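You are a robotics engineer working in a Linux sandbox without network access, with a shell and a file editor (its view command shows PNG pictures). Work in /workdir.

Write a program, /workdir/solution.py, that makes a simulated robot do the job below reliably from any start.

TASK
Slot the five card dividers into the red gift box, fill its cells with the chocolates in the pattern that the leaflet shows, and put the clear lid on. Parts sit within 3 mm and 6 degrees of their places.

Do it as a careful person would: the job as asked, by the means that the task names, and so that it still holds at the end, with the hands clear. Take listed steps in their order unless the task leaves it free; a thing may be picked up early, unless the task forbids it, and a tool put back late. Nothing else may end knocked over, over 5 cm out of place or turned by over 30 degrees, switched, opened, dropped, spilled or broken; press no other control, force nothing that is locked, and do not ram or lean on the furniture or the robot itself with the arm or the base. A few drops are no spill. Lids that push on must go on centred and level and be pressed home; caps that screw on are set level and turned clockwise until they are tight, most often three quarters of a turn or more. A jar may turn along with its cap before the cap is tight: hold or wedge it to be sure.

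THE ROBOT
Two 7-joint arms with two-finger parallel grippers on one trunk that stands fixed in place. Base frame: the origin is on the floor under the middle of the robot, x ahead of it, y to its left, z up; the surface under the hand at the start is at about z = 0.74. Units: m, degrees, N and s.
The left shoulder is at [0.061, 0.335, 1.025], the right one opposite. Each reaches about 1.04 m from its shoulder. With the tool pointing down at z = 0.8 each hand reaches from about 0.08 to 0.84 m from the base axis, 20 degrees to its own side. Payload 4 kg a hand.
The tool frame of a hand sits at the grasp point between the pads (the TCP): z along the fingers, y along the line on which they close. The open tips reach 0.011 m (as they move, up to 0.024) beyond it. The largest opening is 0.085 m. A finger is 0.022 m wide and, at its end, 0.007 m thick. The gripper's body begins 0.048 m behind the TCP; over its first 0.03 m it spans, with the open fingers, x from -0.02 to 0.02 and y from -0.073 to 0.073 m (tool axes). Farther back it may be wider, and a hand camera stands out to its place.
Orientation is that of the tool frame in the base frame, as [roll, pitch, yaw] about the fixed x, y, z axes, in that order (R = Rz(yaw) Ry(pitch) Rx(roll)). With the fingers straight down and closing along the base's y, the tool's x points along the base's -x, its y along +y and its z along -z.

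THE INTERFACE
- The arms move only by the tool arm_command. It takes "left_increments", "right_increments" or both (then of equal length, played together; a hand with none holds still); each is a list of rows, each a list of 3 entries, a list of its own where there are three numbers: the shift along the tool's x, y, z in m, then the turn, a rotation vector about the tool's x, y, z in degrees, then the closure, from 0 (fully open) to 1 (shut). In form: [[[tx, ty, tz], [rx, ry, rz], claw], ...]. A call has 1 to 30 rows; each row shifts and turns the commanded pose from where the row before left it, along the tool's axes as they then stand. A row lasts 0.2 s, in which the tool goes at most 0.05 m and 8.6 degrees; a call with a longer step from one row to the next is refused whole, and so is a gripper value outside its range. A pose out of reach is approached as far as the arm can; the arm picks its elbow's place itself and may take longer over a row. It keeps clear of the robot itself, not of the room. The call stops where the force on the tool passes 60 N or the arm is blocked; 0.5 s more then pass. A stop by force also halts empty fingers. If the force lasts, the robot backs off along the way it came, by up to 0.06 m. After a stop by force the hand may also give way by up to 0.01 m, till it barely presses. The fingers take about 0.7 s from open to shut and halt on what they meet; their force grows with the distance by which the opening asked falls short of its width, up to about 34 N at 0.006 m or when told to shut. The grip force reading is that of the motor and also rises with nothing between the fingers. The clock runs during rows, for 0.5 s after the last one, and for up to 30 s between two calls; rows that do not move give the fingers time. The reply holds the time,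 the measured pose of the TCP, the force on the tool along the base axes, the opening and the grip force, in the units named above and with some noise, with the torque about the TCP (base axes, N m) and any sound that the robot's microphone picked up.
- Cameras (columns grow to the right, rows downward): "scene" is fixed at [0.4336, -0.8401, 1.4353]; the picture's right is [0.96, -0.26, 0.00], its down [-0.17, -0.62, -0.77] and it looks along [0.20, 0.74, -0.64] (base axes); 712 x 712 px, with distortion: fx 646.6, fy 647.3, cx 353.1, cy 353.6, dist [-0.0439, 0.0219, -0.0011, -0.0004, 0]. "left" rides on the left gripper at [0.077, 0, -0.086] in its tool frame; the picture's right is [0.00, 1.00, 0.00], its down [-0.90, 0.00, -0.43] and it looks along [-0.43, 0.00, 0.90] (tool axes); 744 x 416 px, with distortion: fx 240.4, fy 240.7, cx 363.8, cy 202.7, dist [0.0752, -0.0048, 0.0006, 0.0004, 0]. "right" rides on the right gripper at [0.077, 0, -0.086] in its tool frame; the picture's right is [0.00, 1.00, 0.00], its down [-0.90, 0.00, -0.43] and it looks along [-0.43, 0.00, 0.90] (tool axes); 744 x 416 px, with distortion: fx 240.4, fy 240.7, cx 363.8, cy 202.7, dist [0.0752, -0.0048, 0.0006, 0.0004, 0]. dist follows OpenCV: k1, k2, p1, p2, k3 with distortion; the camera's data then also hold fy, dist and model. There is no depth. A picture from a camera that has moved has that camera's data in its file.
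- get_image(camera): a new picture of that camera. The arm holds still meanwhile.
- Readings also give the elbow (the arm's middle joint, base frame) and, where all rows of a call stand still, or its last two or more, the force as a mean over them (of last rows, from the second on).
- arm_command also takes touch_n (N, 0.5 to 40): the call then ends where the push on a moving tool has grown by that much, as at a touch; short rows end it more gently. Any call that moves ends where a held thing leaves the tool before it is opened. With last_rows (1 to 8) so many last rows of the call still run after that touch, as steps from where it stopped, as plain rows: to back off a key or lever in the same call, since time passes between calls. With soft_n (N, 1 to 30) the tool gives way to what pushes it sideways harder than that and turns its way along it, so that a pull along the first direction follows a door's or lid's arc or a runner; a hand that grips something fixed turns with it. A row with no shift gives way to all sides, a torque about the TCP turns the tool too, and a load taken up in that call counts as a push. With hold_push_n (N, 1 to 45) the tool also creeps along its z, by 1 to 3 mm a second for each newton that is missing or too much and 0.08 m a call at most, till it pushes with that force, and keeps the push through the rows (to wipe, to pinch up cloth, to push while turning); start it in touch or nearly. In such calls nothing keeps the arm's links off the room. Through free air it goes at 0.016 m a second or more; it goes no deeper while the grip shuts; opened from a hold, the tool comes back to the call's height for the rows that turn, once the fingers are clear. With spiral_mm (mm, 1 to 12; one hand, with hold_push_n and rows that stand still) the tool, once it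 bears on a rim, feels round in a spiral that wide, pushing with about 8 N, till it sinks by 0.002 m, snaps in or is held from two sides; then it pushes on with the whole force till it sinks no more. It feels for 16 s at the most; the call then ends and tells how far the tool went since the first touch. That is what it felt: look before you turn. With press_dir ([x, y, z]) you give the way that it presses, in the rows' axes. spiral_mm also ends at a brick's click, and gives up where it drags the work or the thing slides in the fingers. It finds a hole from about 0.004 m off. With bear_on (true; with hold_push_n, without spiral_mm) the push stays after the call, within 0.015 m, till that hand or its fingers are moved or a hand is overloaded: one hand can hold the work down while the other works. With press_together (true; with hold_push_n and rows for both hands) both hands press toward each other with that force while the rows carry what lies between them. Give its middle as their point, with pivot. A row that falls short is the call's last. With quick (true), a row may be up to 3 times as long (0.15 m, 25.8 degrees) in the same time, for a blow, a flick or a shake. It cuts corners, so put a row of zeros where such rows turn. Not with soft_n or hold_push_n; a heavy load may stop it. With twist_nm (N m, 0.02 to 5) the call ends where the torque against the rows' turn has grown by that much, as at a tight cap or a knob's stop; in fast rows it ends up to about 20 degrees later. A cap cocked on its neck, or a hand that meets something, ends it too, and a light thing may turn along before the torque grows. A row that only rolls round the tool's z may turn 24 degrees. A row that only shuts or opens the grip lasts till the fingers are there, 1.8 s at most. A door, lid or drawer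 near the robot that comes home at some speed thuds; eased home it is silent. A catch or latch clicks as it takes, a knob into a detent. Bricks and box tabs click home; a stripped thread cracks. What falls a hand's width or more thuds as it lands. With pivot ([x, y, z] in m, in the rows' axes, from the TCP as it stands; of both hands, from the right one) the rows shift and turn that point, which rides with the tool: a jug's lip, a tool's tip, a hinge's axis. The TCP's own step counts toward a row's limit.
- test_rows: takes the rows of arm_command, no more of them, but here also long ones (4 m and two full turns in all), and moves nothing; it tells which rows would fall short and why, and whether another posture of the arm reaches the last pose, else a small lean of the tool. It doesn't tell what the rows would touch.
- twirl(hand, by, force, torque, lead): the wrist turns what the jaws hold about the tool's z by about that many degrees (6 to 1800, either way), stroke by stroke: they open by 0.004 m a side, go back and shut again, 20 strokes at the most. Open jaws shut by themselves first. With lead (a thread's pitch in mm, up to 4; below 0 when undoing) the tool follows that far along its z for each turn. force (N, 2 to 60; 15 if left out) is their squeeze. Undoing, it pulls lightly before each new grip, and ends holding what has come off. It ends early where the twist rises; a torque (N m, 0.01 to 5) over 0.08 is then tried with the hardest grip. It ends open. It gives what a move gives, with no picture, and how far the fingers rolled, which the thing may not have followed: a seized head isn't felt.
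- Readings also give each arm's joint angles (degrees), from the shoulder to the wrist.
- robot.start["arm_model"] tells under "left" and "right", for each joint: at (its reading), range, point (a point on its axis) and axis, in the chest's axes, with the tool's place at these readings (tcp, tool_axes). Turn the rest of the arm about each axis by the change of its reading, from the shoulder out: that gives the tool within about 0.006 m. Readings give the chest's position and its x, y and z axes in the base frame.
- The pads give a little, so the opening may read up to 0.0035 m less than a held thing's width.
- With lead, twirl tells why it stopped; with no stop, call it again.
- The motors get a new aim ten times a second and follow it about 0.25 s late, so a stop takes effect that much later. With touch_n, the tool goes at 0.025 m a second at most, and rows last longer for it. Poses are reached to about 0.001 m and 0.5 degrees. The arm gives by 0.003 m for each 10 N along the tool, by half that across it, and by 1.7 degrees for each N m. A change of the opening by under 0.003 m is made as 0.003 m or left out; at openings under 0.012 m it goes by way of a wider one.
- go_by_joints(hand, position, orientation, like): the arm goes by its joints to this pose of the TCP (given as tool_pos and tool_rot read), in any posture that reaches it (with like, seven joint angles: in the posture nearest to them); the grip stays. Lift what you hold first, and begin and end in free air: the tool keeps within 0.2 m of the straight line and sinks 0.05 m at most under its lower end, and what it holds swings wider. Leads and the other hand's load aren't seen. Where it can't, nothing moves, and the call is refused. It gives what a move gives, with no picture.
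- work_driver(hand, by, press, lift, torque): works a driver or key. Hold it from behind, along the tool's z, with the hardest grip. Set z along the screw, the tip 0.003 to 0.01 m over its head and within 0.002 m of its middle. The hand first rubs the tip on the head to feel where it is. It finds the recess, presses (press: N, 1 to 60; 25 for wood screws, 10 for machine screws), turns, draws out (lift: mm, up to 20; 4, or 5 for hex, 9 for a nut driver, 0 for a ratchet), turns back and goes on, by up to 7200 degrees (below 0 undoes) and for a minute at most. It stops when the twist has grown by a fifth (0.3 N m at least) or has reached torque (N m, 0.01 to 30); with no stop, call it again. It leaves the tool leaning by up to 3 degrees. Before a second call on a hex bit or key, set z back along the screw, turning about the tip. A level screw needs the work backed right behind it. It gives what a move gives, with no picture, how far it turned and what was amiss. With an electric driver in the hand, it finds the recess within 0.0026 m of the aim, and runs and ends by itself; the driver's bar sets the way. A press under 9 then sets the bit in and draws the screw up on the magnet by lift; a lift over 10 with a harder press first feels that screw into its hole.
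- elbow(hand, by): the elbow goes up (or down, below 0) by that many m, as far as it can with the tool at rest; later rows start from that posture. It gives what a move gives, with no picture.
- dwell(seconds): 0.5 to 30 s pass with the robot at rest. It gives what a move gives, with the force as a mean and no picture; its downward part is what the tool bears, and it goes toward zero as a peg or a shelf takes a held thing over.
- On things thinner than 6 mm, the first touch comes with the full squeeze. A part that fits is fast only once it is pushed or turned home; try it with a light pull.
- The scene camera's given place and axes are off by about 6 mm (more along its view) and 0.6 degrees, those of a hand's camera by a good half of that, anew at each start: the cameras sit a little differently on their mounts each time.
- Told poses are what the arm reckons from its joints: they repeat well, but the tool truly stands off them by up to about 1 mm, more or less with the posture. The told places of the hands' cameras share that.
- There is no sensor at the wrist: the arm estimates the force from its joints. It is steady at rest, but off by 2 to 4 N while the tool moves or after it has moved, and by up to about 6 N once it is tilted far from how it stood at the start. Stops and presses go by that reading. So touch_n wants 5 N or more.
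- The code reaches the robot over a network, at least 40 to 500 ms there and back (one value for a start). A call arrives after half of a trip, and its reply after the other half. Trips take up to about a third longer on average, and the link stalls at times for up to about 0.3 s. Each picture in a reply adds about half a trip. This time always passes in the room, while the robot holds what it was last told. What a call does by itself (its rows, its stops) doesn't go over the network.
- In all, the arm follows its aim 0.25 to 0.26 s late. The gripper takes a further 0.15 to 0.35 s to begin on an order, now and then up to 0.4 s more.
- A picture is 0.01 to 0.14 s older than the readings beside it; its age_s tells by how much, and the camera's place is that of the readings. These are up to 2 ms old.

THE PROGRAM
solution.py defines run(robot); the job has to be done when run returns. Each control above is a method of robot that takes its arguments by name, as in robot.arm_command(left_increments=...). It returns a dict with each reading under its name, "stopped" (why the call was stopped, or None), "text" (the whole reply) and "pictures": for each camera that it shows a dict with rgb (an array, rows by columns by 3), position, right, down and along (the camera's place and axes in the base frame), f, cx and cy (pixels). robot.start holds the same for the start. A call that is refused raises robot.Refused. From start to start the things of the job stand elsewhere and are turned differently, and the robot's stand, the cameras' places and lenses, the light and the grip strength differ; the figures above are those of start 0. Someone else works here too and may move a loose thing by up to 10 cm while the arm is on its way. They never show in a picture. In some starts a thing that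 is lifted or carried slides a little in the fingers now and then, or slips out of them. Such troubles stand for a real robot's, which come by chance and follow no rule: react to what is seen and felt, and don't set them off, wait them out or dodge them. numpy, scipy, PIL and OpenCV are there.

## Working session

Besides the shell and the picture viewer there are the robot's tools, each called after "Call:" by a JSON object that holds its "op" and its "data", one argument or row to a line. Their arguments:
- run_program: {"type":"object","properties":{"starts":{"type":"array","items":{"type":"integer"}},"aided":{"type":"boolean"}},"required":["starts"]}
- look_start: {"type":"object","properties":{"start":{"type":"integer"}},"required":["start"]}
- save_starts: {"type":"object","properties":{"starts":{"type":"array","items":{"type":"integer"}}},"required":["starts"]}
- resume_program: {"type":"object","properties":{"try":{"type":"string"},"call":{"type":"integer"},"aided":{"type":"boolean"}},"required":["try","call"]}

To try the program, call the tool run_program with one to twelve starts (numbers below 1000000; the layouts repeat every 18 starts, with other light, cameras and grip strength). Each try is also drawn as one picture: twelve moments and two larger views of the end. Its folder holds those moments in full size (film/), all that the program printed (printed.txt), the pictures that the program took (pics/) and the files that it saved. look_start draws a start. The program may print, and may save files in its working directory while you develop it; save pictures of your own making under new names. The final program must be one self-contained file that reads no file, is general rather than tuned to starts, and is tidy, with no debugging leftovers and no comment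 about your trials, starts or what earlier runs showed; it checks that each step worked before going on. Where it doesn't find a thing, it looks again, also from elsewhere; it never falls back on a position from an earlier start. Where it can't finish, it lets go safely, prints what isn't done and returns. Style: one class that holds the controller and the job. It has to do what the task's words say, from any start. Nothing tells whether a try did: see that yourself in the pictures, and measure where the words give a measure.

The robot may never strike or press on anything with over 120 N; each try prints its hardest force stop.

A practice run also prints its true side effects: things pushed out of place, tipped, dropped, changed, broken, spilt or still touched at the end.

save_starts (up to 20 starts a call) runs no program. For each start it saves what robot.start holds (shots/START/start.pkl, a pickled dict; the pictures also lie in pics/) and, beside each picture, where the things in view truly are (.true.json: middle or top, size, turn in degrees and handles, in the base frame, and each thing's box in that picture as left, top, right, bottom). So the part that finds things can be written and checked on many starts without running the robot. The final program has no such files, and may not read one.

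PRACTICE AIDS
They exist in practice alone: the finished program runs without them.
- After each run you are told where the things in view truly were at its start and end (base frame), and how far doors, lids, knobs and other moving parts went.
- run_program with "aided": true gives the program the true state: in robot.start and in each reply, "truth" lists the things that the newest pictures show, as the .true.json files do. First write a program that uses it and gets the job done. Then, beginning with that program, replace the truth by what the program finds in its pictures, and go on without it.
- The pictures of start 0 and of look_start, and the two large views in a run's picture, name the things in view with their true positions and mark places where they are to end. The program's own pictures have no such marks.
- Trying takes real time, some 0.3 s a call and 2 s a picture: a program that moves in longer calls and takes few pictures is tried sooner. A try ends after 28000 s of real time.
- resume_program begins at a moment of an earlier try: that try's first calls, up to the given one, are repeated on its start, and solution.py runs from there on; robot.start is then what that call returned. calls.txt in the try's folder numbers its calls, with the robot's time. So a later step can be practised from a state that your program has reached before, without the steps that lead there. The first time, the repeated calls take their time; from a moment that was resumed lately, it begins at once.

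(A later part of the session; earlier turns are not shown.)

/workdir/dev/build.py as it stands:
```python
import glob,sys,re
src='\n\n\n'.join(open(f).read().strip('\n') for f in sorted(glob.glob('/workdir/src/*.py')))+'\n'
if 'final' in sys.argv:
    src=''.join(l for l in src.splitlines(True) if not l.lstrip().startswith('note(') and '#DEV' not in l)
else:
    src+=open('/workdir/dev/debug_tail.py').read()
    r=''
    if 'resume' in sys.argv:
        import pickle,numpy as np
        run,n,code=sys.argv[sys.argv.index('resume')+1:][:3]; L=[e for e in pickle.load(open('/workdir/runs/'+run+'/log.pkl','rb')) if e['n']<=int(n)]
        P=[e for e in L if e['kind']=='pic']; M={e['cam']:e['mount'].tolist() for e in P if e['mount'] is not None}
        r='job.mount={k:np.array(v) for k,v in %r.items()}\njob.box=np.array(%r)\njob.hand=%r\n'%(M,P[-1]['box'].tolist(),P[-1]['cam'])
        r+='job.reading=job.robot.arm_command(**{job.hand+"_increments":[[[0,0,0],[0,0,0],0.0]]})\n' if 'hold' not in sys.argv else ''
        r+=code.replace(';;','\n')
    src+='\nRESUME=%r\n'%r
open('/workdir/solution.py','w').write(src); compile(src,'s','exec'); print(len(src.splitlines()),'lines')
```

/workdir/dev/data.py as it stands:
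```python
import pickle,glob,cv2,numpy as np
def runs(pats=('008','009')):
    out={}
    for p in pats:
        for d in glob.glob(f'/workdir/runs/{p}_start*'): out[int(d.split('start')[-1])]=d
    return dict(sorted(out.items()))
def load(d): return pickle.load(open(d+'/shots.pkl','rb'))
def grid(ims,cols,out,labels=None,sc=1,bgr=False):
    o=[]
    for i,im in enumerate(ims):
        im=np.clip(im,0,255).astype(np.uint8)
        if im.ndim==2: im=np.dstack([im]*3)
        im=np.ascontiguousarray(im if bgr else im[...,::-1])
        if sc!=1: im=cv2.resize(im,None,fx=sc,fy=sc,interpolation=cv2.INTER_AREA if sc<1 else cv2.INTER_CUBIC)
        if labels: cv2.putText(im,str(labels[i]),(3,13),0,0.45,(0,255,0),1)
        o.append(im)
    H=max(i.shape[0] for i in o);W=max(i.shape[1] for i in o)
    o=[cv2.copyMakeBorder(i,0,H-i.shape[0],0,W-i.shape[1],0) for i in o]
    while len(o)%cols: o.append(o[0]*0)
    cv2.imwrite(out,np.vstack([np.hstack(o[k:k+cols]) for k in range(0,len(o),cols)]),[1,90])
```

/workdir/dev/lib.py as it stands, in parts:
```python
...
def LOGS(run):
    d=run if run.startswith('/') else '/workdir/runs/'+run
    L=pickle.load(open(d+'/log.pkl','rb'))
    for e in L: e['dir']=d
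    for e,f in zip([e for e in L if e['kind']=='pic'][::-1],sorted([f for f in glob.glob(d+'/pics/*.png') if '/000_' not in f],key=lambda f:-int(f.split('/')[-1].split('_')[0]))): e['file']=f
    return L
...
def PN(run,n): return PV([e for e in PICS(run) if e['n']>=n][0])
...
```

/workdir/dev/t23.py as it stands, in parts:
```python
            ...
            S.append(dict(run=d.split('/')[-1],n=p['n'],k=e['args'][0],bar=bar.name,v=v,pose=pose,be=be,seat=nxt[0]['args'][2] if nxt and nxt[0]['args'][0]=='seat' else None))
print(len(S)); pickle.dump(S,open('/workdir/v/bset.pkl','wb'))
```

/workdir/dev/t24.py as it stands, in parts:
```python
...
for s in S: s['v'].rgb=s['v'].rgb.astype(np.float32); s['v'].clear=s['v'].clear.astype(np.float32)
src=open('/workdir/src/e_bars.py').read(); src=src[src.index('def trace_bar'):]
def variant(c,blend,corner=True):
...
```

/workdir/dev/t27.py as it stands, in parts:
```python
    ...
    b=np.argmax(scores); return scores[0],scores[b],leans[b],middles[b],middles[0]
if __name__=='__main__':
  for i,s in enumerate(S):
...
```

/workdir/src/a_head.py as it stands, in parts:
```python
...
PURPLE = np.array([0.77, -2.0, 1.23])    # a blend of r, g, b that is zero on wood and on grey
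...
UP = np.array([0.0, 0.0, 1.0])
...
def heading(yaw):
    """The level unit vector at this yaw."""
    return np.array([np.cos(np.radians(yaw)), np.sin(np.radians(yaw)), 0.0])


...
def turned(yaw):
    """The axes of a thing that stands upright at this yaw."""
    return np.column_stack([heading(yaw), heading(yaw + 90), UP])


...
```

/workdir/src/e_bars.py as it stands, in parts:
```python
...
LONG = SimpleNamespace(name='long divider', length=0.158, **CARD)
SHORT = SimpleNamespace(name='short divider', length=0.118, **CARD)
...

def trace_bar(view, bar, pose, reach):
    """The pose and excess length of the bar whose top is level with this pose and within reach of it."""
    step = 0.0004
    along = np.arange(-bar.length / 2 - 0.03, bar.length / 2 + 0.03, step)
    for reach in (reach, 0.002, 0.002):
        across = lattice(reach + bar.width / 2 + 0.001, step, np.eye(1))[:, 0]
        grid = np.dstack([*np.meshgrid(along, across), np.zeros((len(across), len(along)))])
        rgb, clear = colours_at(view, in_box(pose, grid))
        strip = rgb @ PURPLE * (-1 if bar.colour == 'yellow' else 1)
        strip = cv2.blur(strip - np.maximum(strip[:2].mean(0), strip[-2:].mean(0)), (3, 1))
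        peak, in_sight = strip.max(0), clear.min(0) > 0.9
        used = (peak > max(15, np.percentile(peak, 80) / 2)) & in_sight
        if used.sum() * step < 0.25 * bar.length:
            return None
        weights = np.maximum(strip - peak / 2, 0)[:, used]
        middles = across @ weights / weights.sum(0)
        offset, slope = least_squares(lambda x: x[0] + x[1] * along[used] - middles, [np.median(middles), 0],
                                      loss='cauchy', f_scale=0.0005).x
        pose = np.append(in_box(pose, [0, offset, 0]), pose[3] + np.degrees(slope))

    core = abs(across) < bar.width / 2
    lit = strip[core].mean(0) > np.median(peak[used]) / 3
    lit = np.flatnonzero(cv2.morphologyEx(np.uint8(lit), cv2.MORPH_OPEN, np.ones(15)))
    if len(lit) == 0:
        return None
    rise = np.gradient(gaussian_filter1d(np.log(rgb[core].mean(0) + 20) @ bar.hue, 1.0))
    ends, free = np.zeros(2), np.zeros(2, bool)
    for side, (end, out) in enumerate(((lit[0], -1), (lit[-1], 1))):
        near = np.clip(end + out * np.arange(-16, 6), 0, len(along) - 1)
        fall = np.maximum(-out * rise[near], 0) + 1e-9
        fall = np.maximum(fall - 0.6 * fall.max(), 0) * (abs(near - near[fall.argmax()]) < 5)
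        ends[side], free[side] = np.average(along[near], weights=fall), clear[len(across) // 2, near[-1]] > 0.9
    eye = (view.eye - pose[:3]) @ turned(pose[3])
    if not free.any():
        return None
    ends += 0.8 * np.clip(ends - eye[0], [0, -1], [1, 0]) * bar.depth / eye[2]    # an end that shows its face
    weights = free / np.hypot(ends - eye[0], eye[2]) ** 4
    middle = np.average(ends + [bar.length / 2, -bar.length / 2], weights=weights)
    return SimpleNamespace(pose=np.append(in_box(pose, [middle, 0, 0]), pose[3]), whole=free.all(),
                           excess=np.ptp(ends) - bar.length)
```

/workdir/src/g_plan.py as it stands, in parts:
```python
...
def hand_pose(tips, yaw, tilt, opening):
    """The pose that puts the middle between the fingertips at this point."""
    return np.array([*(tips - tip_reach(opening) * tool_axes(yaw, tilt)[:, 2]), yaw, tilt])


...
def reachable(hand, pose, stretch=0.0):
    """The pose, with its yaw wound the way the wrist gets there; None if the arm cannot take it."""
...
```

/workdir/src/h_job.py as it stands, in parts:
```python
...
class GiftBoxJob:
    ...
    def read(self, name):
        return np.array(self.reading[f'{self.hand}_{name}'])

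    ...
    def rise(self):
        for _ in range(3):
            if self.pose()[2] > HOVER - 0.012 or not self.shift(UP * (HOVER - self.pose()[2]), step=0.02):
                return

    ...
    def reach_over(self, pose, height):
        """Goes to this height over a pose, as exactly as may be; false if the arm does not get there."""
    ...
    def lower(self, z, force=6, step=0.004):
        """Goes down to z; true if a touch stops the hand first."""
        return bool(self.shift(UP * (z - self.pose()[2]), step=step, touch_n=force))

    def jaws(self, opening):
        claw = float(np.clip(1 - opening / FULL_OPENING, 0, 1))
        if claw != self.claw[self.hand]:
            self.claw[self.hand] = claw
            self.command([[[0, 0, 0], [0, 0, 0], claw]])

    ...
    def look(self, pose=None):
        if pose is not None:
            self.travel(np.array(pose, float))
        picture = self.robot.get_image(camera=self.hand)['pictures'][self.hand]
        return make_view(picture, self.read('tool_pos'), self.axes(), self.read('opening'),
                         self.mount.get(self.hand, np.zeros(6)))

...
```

View /workdir/v/a.jpg

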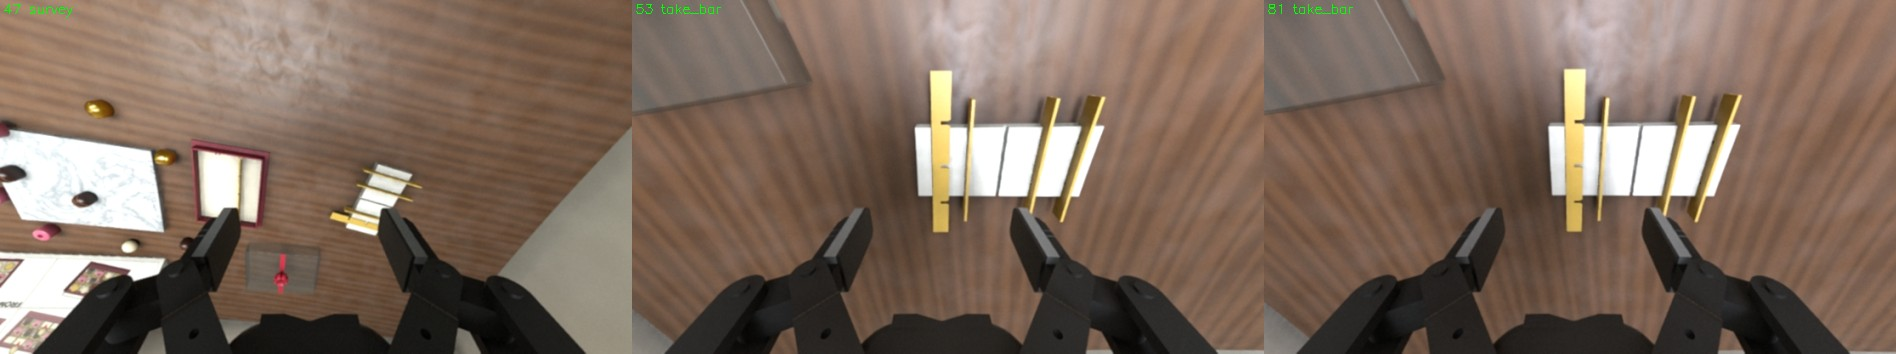

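```bash
cd /workdir; cat > /tmp/x.py <<'E'
c=np.array([0.613,0.329,0.755]); yaw=82
for side in (-1,):
    grip=reachable('left',hand_pose(c+side*0.05*heading(yaw)-UP*0.004,yaw,0,0.016))
    print(grip)
    job.jaws(0.023); print(job.reach_over(grip,0.025)); job.look(); print(job.lower(grip[2])); job.look()
    job.jaws(0.012); print(job.read('opening'),job.read('grasp_force')); job.look()
    job.rise(); print(job.read('opening'),job.read('grasp_force')); job.look()
    job.lower(grip[2]); job.jaws(0.023); job.rise(); job.look()
E
python dev/build.py resume 023_start36 53 "$(cat /tmp/x.py)"
```

```text
1425 lines
```

Call:
{"op": "resume_program", "data": {
  "try": "runs/023_start36",
  "call": 53,
  "aided": true
}}

```text
start 36: the program ran to its end; ended at 110 s after 16 calls; force stops 0; side effects: none; picture: runs/024_start36/film.png
truly, at the start (base frame, m): red gift box middle [0.578, 0.036, 0.751], turned 180.0 degrees; long card divider middle [0.621, 0.327, 0.756], turned -98.0 degrees; long card divider middle [0.558, 0.336, 0.756], turned -98.0 degrees; short card divider middle [0.494, 0.344, 0.756], turned -98.0 degrees; short card divider middle [0.526, 0.34, 0.756], turned -98.0 degrees; short card divider middle [0.589, 0.331, 0.756], turned -98.0 degrees; dark chocolate middle [0.464, -0.36, 0.752], turned 159.0 degrees; dark chocolate middle [0.599, -0.319, 0.764], turned 15.0 degrees; dark chocolate middle [0.741, -0.057, 0.752], turned 70.0 degrees; dark chocolate middle [0.636, -0.22, 0.764], turned 30.0 degrees; raspberry chocolate middle [0.659, -0.368, 0.751], turned -161.0 degrees; raspberry chocolate middle [0.739, -0.319, 0.751], turned -47.0 degrees; raspberry chocolate middle [0.602, -0.398, 0.751], turned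 58.0 degrees; raspberry chocolate middle [0.521, -0.313, 0.763], turned -77.0 degrees; white truffle middle [0.759, -0.172, 0.752], turned -136.0 degrees; white truffle middle [0.537, -0.409, 0.752], turned -176.0 degrees
truly, at the end (base frame, m): red gift box middle [0.579, 0.035, 0.751], turned 180.0 degrees; long card divider middle [0.612, 0.329, 0.755], turned -98.0 degrees; long card divider middle [0.579, 0.055, 0.752], turned 180.0 degrees; short card divider middle [0.493, 0.345, 0.756], turned -98.0 degrees; short card divider middle [0.524, 0.34, 0.756], turned -98.0 degrees; short card divider middle [0.587, 0.332, 0.756], turned -98.0 degrees; dark chocolate middle [0.464, -0.36, 0.752], turned 159.0 degrees; dark chocolate middle [0.599, -0.319, 0.764], turned 15.0 degrees; dark chocolate middle [0.741, -0.057, 0.752], turned 70.0 degrees; dark chocolate middle [0.636, -0.22, 0.764], turned 30.0 degrees; raspberry chocolate middle [0.659, -0.368, 0.751], turned -161.0 degrees; raspberry chocolate middle [0.739, -0.319, 0.751], turned -47.0 degrees; raspberry chocolate middle [0.602, -0.398, 0.751], turned 58.0 degrees; raspberry chocolate middle [0.521, -0.313, 0.763], turned -77.0 degrees; white truffle middle [0.759, -0.172, 0.752], turned -136.0 degrees; white truffle middle [0.537, -0.409, 0.752], turned -176.0 degrees
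[ 0.60604134  0.2794866   0.7752     82.          0.        ]
True
False
0.0161 17.9
0.0161 16.8
```

```bash
cd /workdir/dev; python t22.py 023_start49 023_start40 023_start44 | cut -c1-170; python - <<'E'
from lib import *
for run,a,b in [('023_start49',120,128),('023_start40',113,116),('023_start40',317,321)]:
    for e in LOGS(run):
        if e['kind']=='arm' and a<=e['n']<=b: r=e['reading']; print(run,e['n'],r['t'],np.round(r['left_tool_pos'],3),r['left_opening'],r['left_grasp_force'],r['stopped'] and r['stopped'][:40])
E
```

```text
== 023_start49
29 long  tcp-in-bar [ 0.6  0.3 17.3] tilt 1 seen-true [ 1.2  0.2  0.  -0.3] 5.1 box err [ 0.5  0.5  0.2 -0.3] seat -0.5
53 long  tcp-in-bar [-0.2 -0.4 17.3] tilt 0 seen-true None None box err [-0.3  0.4 -0.1 -0.4] seat 8.7
60 long  tcp-in-bar [-0.3 -1.6 18.2] tilt 7 seen-true None None box err [ 0.1 -0.4  0.2  0.3] seat 8.4
68 long  tcp-in-bar [-1.3 -0.4 16.9] tilt 7 seen-true None None box err [-0.  -0.6  0.1 -0. ] seat -0.3
87 short tcp-in-bar [ 0.2 -0.3 17.5] tilt 1 seen-true [-0.5 -0.2  0.   0.1] 3.4 box err [-0.1  0.4  0.7  0. ] seat -0.8
106 short tcp-in-bar [-0.6 -0.4 17.6] tilt 0 seen-true [-0.2 -0.1  0.  -0.4] 3.0 box err [0.1 0.1 0.4 0. ] seat -0.5
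150 short tcp-in-bar [ 0.1  0.4 17. ] tilt 0 seen-true [-1.1  0.8  0.  -0.4] 3.7 box err [ 0.3  0.4  0.7 -0.1] seat 9.3
157 short tcp-in-bar [-0.4  0.1 16. ] tilt 7 seen-true [-2.   0.1  0.   0.1] -8.2 box err [-0.1  0.4  0.7  0.1] seat 9.0
163 short tcp-in-bar [ 0.2  0.2 16.3] tilt 7 seen-true [-2.6 -0.2  0.   0.1] -9.9 box err [-0.2  0.2  0.6  0.2] seat 9.6
168 short tcp-in-bar [-0.   0.4 15.7] tilt 7 seen-true [-2.7  0.5  0.   0.1] -10.5 box err [-0.1  0.6  0.6  0.1] seat 9.4
174 short tcp-in-bar [ 0.1 -0.1 15.8] tilt 7 seen-true [ 0.2 -0.1  0.   0.1] -7.1 box err [-0.1  0.3  0.7  0.2] seat 8.8
198 short tcp-in-bar [-1.3  0.4 16.2] tilt 0 seen-true [-0.9  0.3  0.  -0.1] 2.8 box err [ 0.5  0.5  0.6 -0. ] seat 13.6
203 short tcp-in-bar [-1.1 -0.5 16.8] tilt 3 seen-true [-1.6 -0.3  0.   0.1] -1.9 box err [0.  0.2 0.6 0.1] seat 0.6
== 023_start40
24 long  tcp-in-bar [ 0.4  0.5 16.1] tilt 0 seen-true [ 0.8  0.5  0.  -0.2] 4.3 box err [ 0.3  0.1 -0.1 -0.2] seat 15.3
29 long  tcp-in-bar [ 0.9  0.2 16.1] tilt 3 seen-true [ 1.2  0.5  0.  -0.2] 12.7 box err [ 0.2  0.1 -0.  -0.3] seat 8.7
34 long  tcp-in-bar [ 1.  -0.  15.7] tilt 6 seen-true [ 0.3  0.6  0.  -0.2] 17.0 box err [ 0.   0.5  0.  -0.3] seat 4.9
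53 long  tcp-in-bar [ 0.2  0.6 17.5] tilt 1 seen-true None None box err [ 0.7  0.6 -0.1 -0.2] seat 0.2
75 short tcp-in-bar [-0.3  0.1 17.2] tilt 0 seen-true [-0.7  0.4  0.  -0.3] 3.0 box err [-0.1  0.3  0.4 -0.2] seat -0.5
93 short tcp-in-bar [ 0.6  0.1 16.8] tilt 1 seen-true [-0.6  0.9  0.   0. ] 2.1 box err [-0.3  0.1  0.7 -0.2] seat -0.9
139 short tcp-in-bar [-0.7 -0.2 16.1] tilt 0 seen-true [-0.3 -0.1  0.  -0.2] 2.6 box err [ 0.  -0.2  0.2 -0.3] seat -0.4
== 023_start44
27 long  tcp-in-bar [ 0.5  0.3 17.1] tilt 0 seen-true [ 0.5  1.1  0.  -0. ] 4.9 box err [ 0.1  0.8  0.1 -0.1] seat -0.0
48 long  tcp-in-bar [ 0.2 -0.5 16.8] tilt 1 seen-true [ 0.6 -0.5  0.   0.1] 2.7 box err [ 0.2 -0.1  0.2 -0.1] seat -0.1
67 short tcp-in-bar [-0.1 -0.1 16.6] tilt 0 seen-true [ 0.1  0.6  0.  -0.4] 2.4 box err [1.  0.3 0.8 0.1] seat -0.9
88 short tcp-in-bar [ 0.   0.  16.6] tilt 1 seen-true [-0.7  0.1  0.  -0.4] 4.2 box err [-0.1 -0.1  1.   0.1] seat -1.0
111 short tcp-in-bar [-0.1  0.3 16.3] tilt 0 seen-true [0.  0.3 0.  0. ] 3.0 box err [ 0.5  0.2  0.8 -0. ] seat -0.7
023_start49 120 163.4 [0.633 0.291 0.841] 0.0141 0.1 None
023_start49 121 164.5 [0.633 0.291 0.806] 0.0141 0.0 None
023_start49 122 165.4 [0.634 0.292 0.806] 0.0141 0.2 None
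023_start49 123 166.3 [0.634 0.291 0.806] 0.0141 0.0 None
023_start49 124 168.3 [0.633 0.292 0.78 ] 0.0141 0.0 None
023_start49 125 169.8 [0.634 0.292 0.781] 0.0025 17.2 None
023_start49 126 171.3 [0.634 0.291 0.84 ] 0.0 18.9 stopped in row 3 (left hand): the held t
023_start49 127 174.1 [0.522 0.052 0.841] 0.0 18.6 None
023_start49 128 175.0 [0.521 0.05  0.806] 0.0 18.1 None
023_start40 113 172.3 [0.625 0.351 0.781] 0.0144 0.1 None
023_start40 114 173.6 [0.625 0.351 0.781] 0.0024 22.2 None
023_start40 115 174.9 [0.625 0.351 0.84 ] 0.0 22.6 stopped in row 3 (left hand): the held t
023_start40 116 177.5 [0.584 0.099 0.84 ] 0.0 22.7 None
023_start40 317 473.6 [0.415 0.123 0.773] 0.0248 6.6 None
023_start40 318 475.1 [0.415 0.123 0.84 ] 0.0244 0.1 None
023_start40 319 476.1 [0.445 0.141 0.84 ] 0.0216 0.1 stopped in row 2 (left hand): the held t
023_start40 320 477.5 [0.545 0.199 0.839] 0.0216 0.0 None
023_start40 321 478.4 [0.546 0.2   0.813] 0.0216 0.0 None
```

```bash
cd /workdir/dev; python t23.py; cat > t29.py <<'E'
from lib import *
import lib,collections
S=[s for s in pickle.load(open('/workdir/v/bset.pkl','rb')) if s['k']=='held']
for s in S: s['v'].rgb=s['v'].rgb.astype(np.float32); s['v'].clear=s['v'].clear.astype(np.float32)
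src=open('/workdir/src/e_bars.py').read(); src=src[src.index('def trace_bar'):]
def variant(*subs):
    t=src
    for a,b in subs: assert a in t,a; t=t.replace(a,b)
    g=dict(vars(lib)); exec(t,g); return g['trace_bar']
def ev(name,f):
    R=collections.defaultdict(list); bad=[]
    for s in S:
        bar=LONG if 'long' in s['bar'] else SHORT
        r=f(s['v'],bar,s['pose'],0.006)
        if r is None: bad.append((s['run'],s['n'])); continue
        d=((r.pose-s['pose'])[:3]@turned(s['pose'][3]))*1e3
        R[s['bar'][:5]].append([d[0]-s['be'],r.excess*1e3,d[1]])
    print(name,bad)
    for k,r in sorted(R.items()): r=np.array(r); print('  ',k,len(r),'mean',np.round(np.nanmean(r,0),2),'sd',np.round(np.nanstd(r,0),2),'max',np.round(np.nanmax(abs(r),0),1))
if __name__=='__main__':
    ev('now',trace_bar)
    for c,k,p in [(20,0.6,4),(20,0.6,3),(60,0.6,4),(60,0.5,4),(150,0.5,4)]: ev(str((c,k,p)),variant(('+ 20)','+ %d)'%c),('ends += 0.8','ends += %g'%k),('** 4','** %d'%p)))
    ims=[];lab=[]
    for run,n in [('023_start49',53),('023_start40',53),('023_start44',48),('020_start2',114),('023_start40',24)]:
        v=PN(run,n); ims.append(v.rgb[:, 364-110:364+110].copy()); lab.append('%s %d'%(run[4:],n))
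    grid(ims,6,'/workdir/v/a.jpg',lab,1.35)
E
python t29.py
```

```text
210
now [('020_start2', 114), ('023_start40', 53), ('023_start49', 53)]
   long  24 mean [0.18 4.45 0.02] sd [0.44 0.84 0.54] max [1.2 5.8 1.3]
   short 46 mean [-0.24  3.06 -0.04] sd [0.51 0.64 0.5 ] max [1.4 4.2 1.6]
(20, 0.6, 4) [('020_start2', 114), ('023_start40', 53), ('023_start49', 53)]
   long  24 mean [0.19 4.45 0.02] sd [0.44 0.84 0.54] max [1.2 5.8 1.3]
   short 46 mean [ 0.2   3.56 -0.04] sd [0.5  0.64 0.5 ] max [1.2 4.7 1.6]
(20, 0.6, 3) [('020_start2', 114), ('023_start40', 53), ('023_start49', 53)]
   long  24 mean [-0.07  4.45  0.03] sd [0.44 0.84 0.54] max [1.1 5.8 1.3]
   short 46 mean [-0.03  3.56 -0.04] sd [0.51 0.64 0.5 ] max [1.2 4.7 1.6]
(60, 0.6, 4) [('020_start2', 114), ('023_start40', 53), ('023_start49', 53)]
   long  24 mean [0.16 4.19 0.02] sd [0.43 0.81 0.54] max [1.2 5.5 1.3]
   short 46 mean [ 0.24  3.33 -0.04] sd [0.5  0.67 0.5 ] max [1.2 4.6 1.6]
(60, 0.5, 4) [('020_start2', 114), ('023_start40', 53), ('023_start49', 53)]
   long  24 mean [0.16 4.2  0.02] sd [0.44 0.81 0.54] max [1.2 5.5 1.3]
   short 46 mean [ 0.46  3.59 -0.04] sd [0.5  0.68 0.5 ] max [1.4 4.9 1.6]
(150, 0.5, 4) [('020_start2', 114), ('023_start40', 53), ('023_start49', 53)]
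   long  24 mean [0.13 3.84 0.03] sd [0.43 0.71 0.54] max [1.2 5.1 1.3]
   short 46 mean [ 0.51  3.23 -0.04] sd [0.5  0.67 0.5 ] max [1.4 4.4 1.6]
```

View /workdir/v/a.jpg

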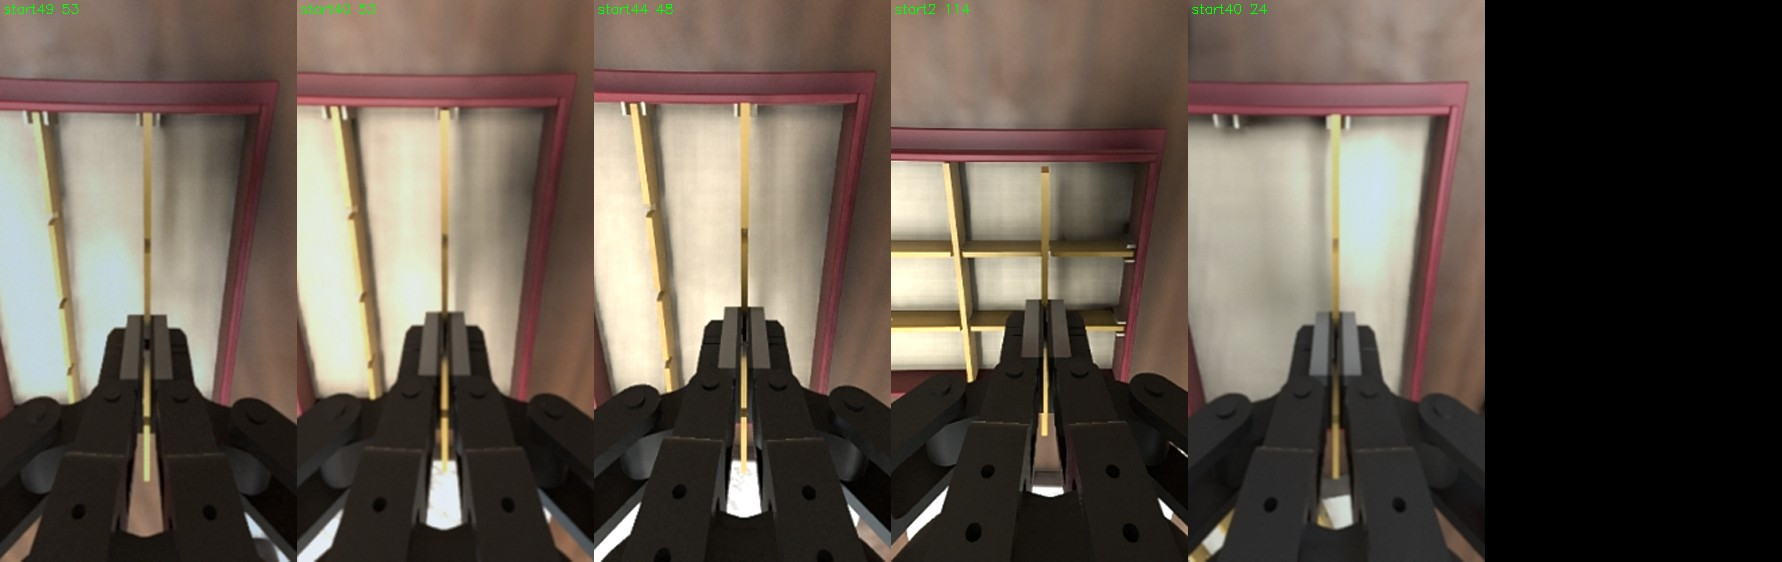

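```bash
cd /workdir; cp src/e_bars.py /tmp/e_old.py; python - <<'E'
p='src/e_bars.py'; s=open(p).read()
s=s.replace("""        strip = rgb @ PURPLE * (-1 if bar.colour == 'yellow' else 1)
        strip = cv2.blur(strip - np.maximum(strip[:2].mean(0), strip[-2:].mean(0)), (3, 1))
""","""        hue = np.log(rgb + 20) @ bar.hue
        strip = cv2.blur(hue - np.maximum(hue[:2].mean(0), hue[-2:].mean(0)), (3, 1))
""").replace("max(15, np.percentile(peak, 80) / 2)","max(0.08, np.percentile(peak, 80) / 2)").replace("np.log(rgb[core].mean(0) + 20) @ bar.hue","hue[core].mean(0)").replace("ends += 0.8","ends += 0.6").replace("** 4","** 3")
open(p,'w').write(s)
E
cd dev; python - <<'E' 2>&1 | grep -v -i "warn\|var =\|print("
from t29 import *
ev('now',trace_bar)
for g in ('0.25 * bar.length',): ev('0.2',variant((g,'0.18 * bar.length')))
E
python t25.py 2>&1 | grep -v -i "warn\|var =\|print(" | head -40
```

```text
now []
   long  26 mean [-0.11  4.34  0.07] sd [0.57 0.86 0.54] max [1.8 5.8 1.3]
   short 47 mean [ 0.05  3.61 -0.03] sd [0.47 0.67 0.49] max [1.  4.9 1.6]
0.2 []
   long  26 mean [-0.11  4.34  0.07] sd [0.57 0.86 0.54] max [1.8 5.8 1.3]
   short 47 mean [ 0.05  3.61 -0.03] sd [0.47 0.67 0.49] max [1.  4.9 1.6]
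   ('after', 'long ') 24 mean [-0.4  -0.28  4.04] sd [1.06 0.92 0.94] max [4.8 3.8 4.7]
   ('after', 'short') 35 mean [-0.37 -0.51  0.96] sd [1.54 1.52 3.94] max [ 5.4  5.  13.1]
   ('held', 'long ') 26 mean [-0.   -0.11  4.34] sd [0.7  0.57 0.86] max [1.8 1.8 5.8]
   ('held', 'short') 47 mean [0.2  0.05 3.61] sd [0.49 0.47 0.67] max [1.5 1.  4.9]
   ('lying', 'long ') 31 mean [-0.48   nan  2.99] sd [1.27  nan 2.32] max [5.4 nan 6.1]
   ('lying', 'short') 47 mean [-0.64   nan  2.14] sd [2.43  nan 3.98] max [16.4  nan 23.6]
019_start3 316 [13.9  0.   0. ] -24.7 1.2
019_start3 318 [16.  -0.1  0. ] -29.6 0.9
019_start3 340 after [-0.3  0.6  0. ] 0.6 [-2.8  2.3  0.   0.1] 3.1
019_start3 342 [ 0. -0.  0.] 3.9 3.2
019_start3 359 after [-0.5 -2.6  0. ] 1.3 [-0.3  0.6  0.  -0. ] 1.0
020_start1 630 [0. 0. 0.] 1.5 1.1
020_start1 632 [-0.   0.1  0. ] 1.2 0.8
020_start1 651 after [-1.1 -0.8  0. ] 0.9 [-1.1 -0.9  0.  -0.1] 0.7
20_start13 535 [-0.1 -0.   0. ] 1.6 1.0
20_start13 537 [-0.1 -0.   0. ] 1.6 1.0
20_start13 552 after [1.2 0.5 0. ] 1.4 [1.2 0.5 0.  0. ] 1.2
020_start2 645 [-0.1 -0.1  0. ] 1.0 0.7
020_start2 647 [-0.1 -0.1  0. ] 0.7 0.5
020_start2 667 after [ 0.  -0.2  0. ] 1.0 [ 0.2 -0.1  0.   0.3] 0.6
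23_start40 600 [ 0.  -0.1  0. ] 1.6 1.6
23_start40 602 [-0.  -0.2  0. ] 1.6 1.7
23_start40 630 after [0.2 2.3 0. ] 1.7 [ 0.2  2.4  0.  -0.3] 1.7
23_start44 488 [ 0. -0.  0.] 1.9 1.9
23_start44 490 [0. 0. 0.] 1.5 1.5
23_start44 515 after [-1.  -1.1  0. ] 1.2 [-1.1 -1.   0.   0. ] 1.2
23_start47 537 [-0.  -0.1  0. ] 0.8 0.8
23_start47 539 [-0.  -0.1  0. ] 0.9 0.9
23_start47 558 after [-0.3 -0.8  0. ] 1.2 [-0.3 -0.7  0.  -0.6] 1.2
23_start49 672 [-0.1  0.1  0. ] 2.0 1.9
23_start49 674 [-0.1  0.   0. ] 1.7 1.7
23_start49 694 after [-0.  -0.4  0. ] 1.6 [-0.1 -0.3  0.  -0.2] 1.6
23_start50 524 [ 0.1 -0.1  0. ] 2.1 2.1
23_start50 526 [ 0.1 -0.1  0. ] 1.9 1.9
23_start50 546 after [-0.5  1.1  0. ] 1.3 [-0.5  1.1  0.   0.3] 1.3
```

```bash
cd /workdir; cp /tmp/e_old.py src/e_bars.py; sed -i 's/ends += 0.8/ends += 0.6/; s/eye\[2\]) \*\* 4/eye[2]) ** 3/' src/e_bars.py; cd dev; cat > t30.py <<'E'
from t29 import *
import t29,warnings; warnings.simplefilter('ignore')
A=pickle.load(open('/workdir/v/bset.pkl','rb'))
for s in A: s['v'].rgb=s['v'].rgb.astype(np.float32); s['v'].clear=s['v'].clear.astype(np.float32)
def ev2(name,f):
    R=collections.defaultdict(list); bad=[]; odd=[]
    for s in A:
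        bar=LONG if 'long' in s['bar'] else SHORT
        r=f(s['v'],bar,s['pose'],0.006)
        if r is None: bad.append((s['run'],s['n'],s['k'])); continue
        d=((r.pose-s['pose'])[:3]@turned(s['pose'][3]))*1e3
        R[s['k'],s['bar'][:5]].append([d[0]-np.nan_to_num(s['be']),r.excess*1e3,d[1]])
        if abs(d[0])>2.7 or r.excess<0: odd.append((s['run'],s['n'],s['k'],round(d[0],1),round(r.excess*1e3,1)))
    print(name,bad,odd)
    for k,r in sorted(R.items()): r=np.array(r); print('  ',k,len(r),'mean',np.round(np.nanmean(r,0),2),'sd',np.round(np.nanstd(r,0),2),'max',np.round(np.nanmax(abs(r),0),1))
if __name__=='__main__':
    ev2('now',trace_bar)
    ev2('b',variant(('max(15, np.percentile(peak, 80) / 2)','max(12, np.percentile(peak[in_sight], 80) / 2.5)'),('0.25 * bar','0.2 * bar')))
E
python t30.py
```

```text
now [('020_start2', 114, 'held'), ('023_start40', 53, 'held'), ('023_start49', 53, 'held')] []
   ('after', 'long ') 24 mean [-0.12  4.27 -0.11] sd [0.55 0.23 0.52] max [1.3 4.7 1.5]
   ('after', 'short') 35 mean [-0.88  2.2  -0.06] sd [0.44 0.27 0.41] max [1.7 2.7 0.9]
   ('held', 'long ') 24 mean [-0.07  4.45  0.03] sd [0.44 0.84 0.54] max [1.1 5.8 1.3]
   ('held', 'short') 46 mean [-0.03  3.56 -0.04] sd [0.51 0.64 0.5 ] max [1.2 4.7 1.6]
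   ('lying', 'long ') 31 mean [-0.13  3.92 -0.04] sd [0.75 0.46 0.45] max [1.8 4.7 1.3]
   ('lying', 'short') 47 mean [-0.36  3.11  0.33] sd [0.61 0.45 0.49] max [1.8 3.9 1.4]
b [] []
   ('after', 'long ') 24 mean [-0.12  4.27 -0.11] sd [0.55 0.23 0.53] max [1.3 4.7 1.5]
   ('after', 'short') 35 mean [-0.88  2.2  -0.06] sd [0.44 0.27 0.41] max [1.7 2.7 0.9]
   ('held', 'long ') 26 mean [-0.02  4.43  0.06] sd [0.46 0.86 0.56] max [1.1 5.8 1.3]
   ('held', 'short') 47 mean [-0.03  3.56 -0.02] sd [0.51 0.64 0.49] max [1.2 4.7 1.6]
   ('lying', 'long ') 31 mean [-0.13  3.92 -0.04] sd [0.75 0.46 0.45] max [1.8 4.7 1.3]
   ('lying', 'short') 47 mean [-0.36  3.11  0.33] sd [0.61 0.45 0.49] max [1.8 3.9 1.4]
```

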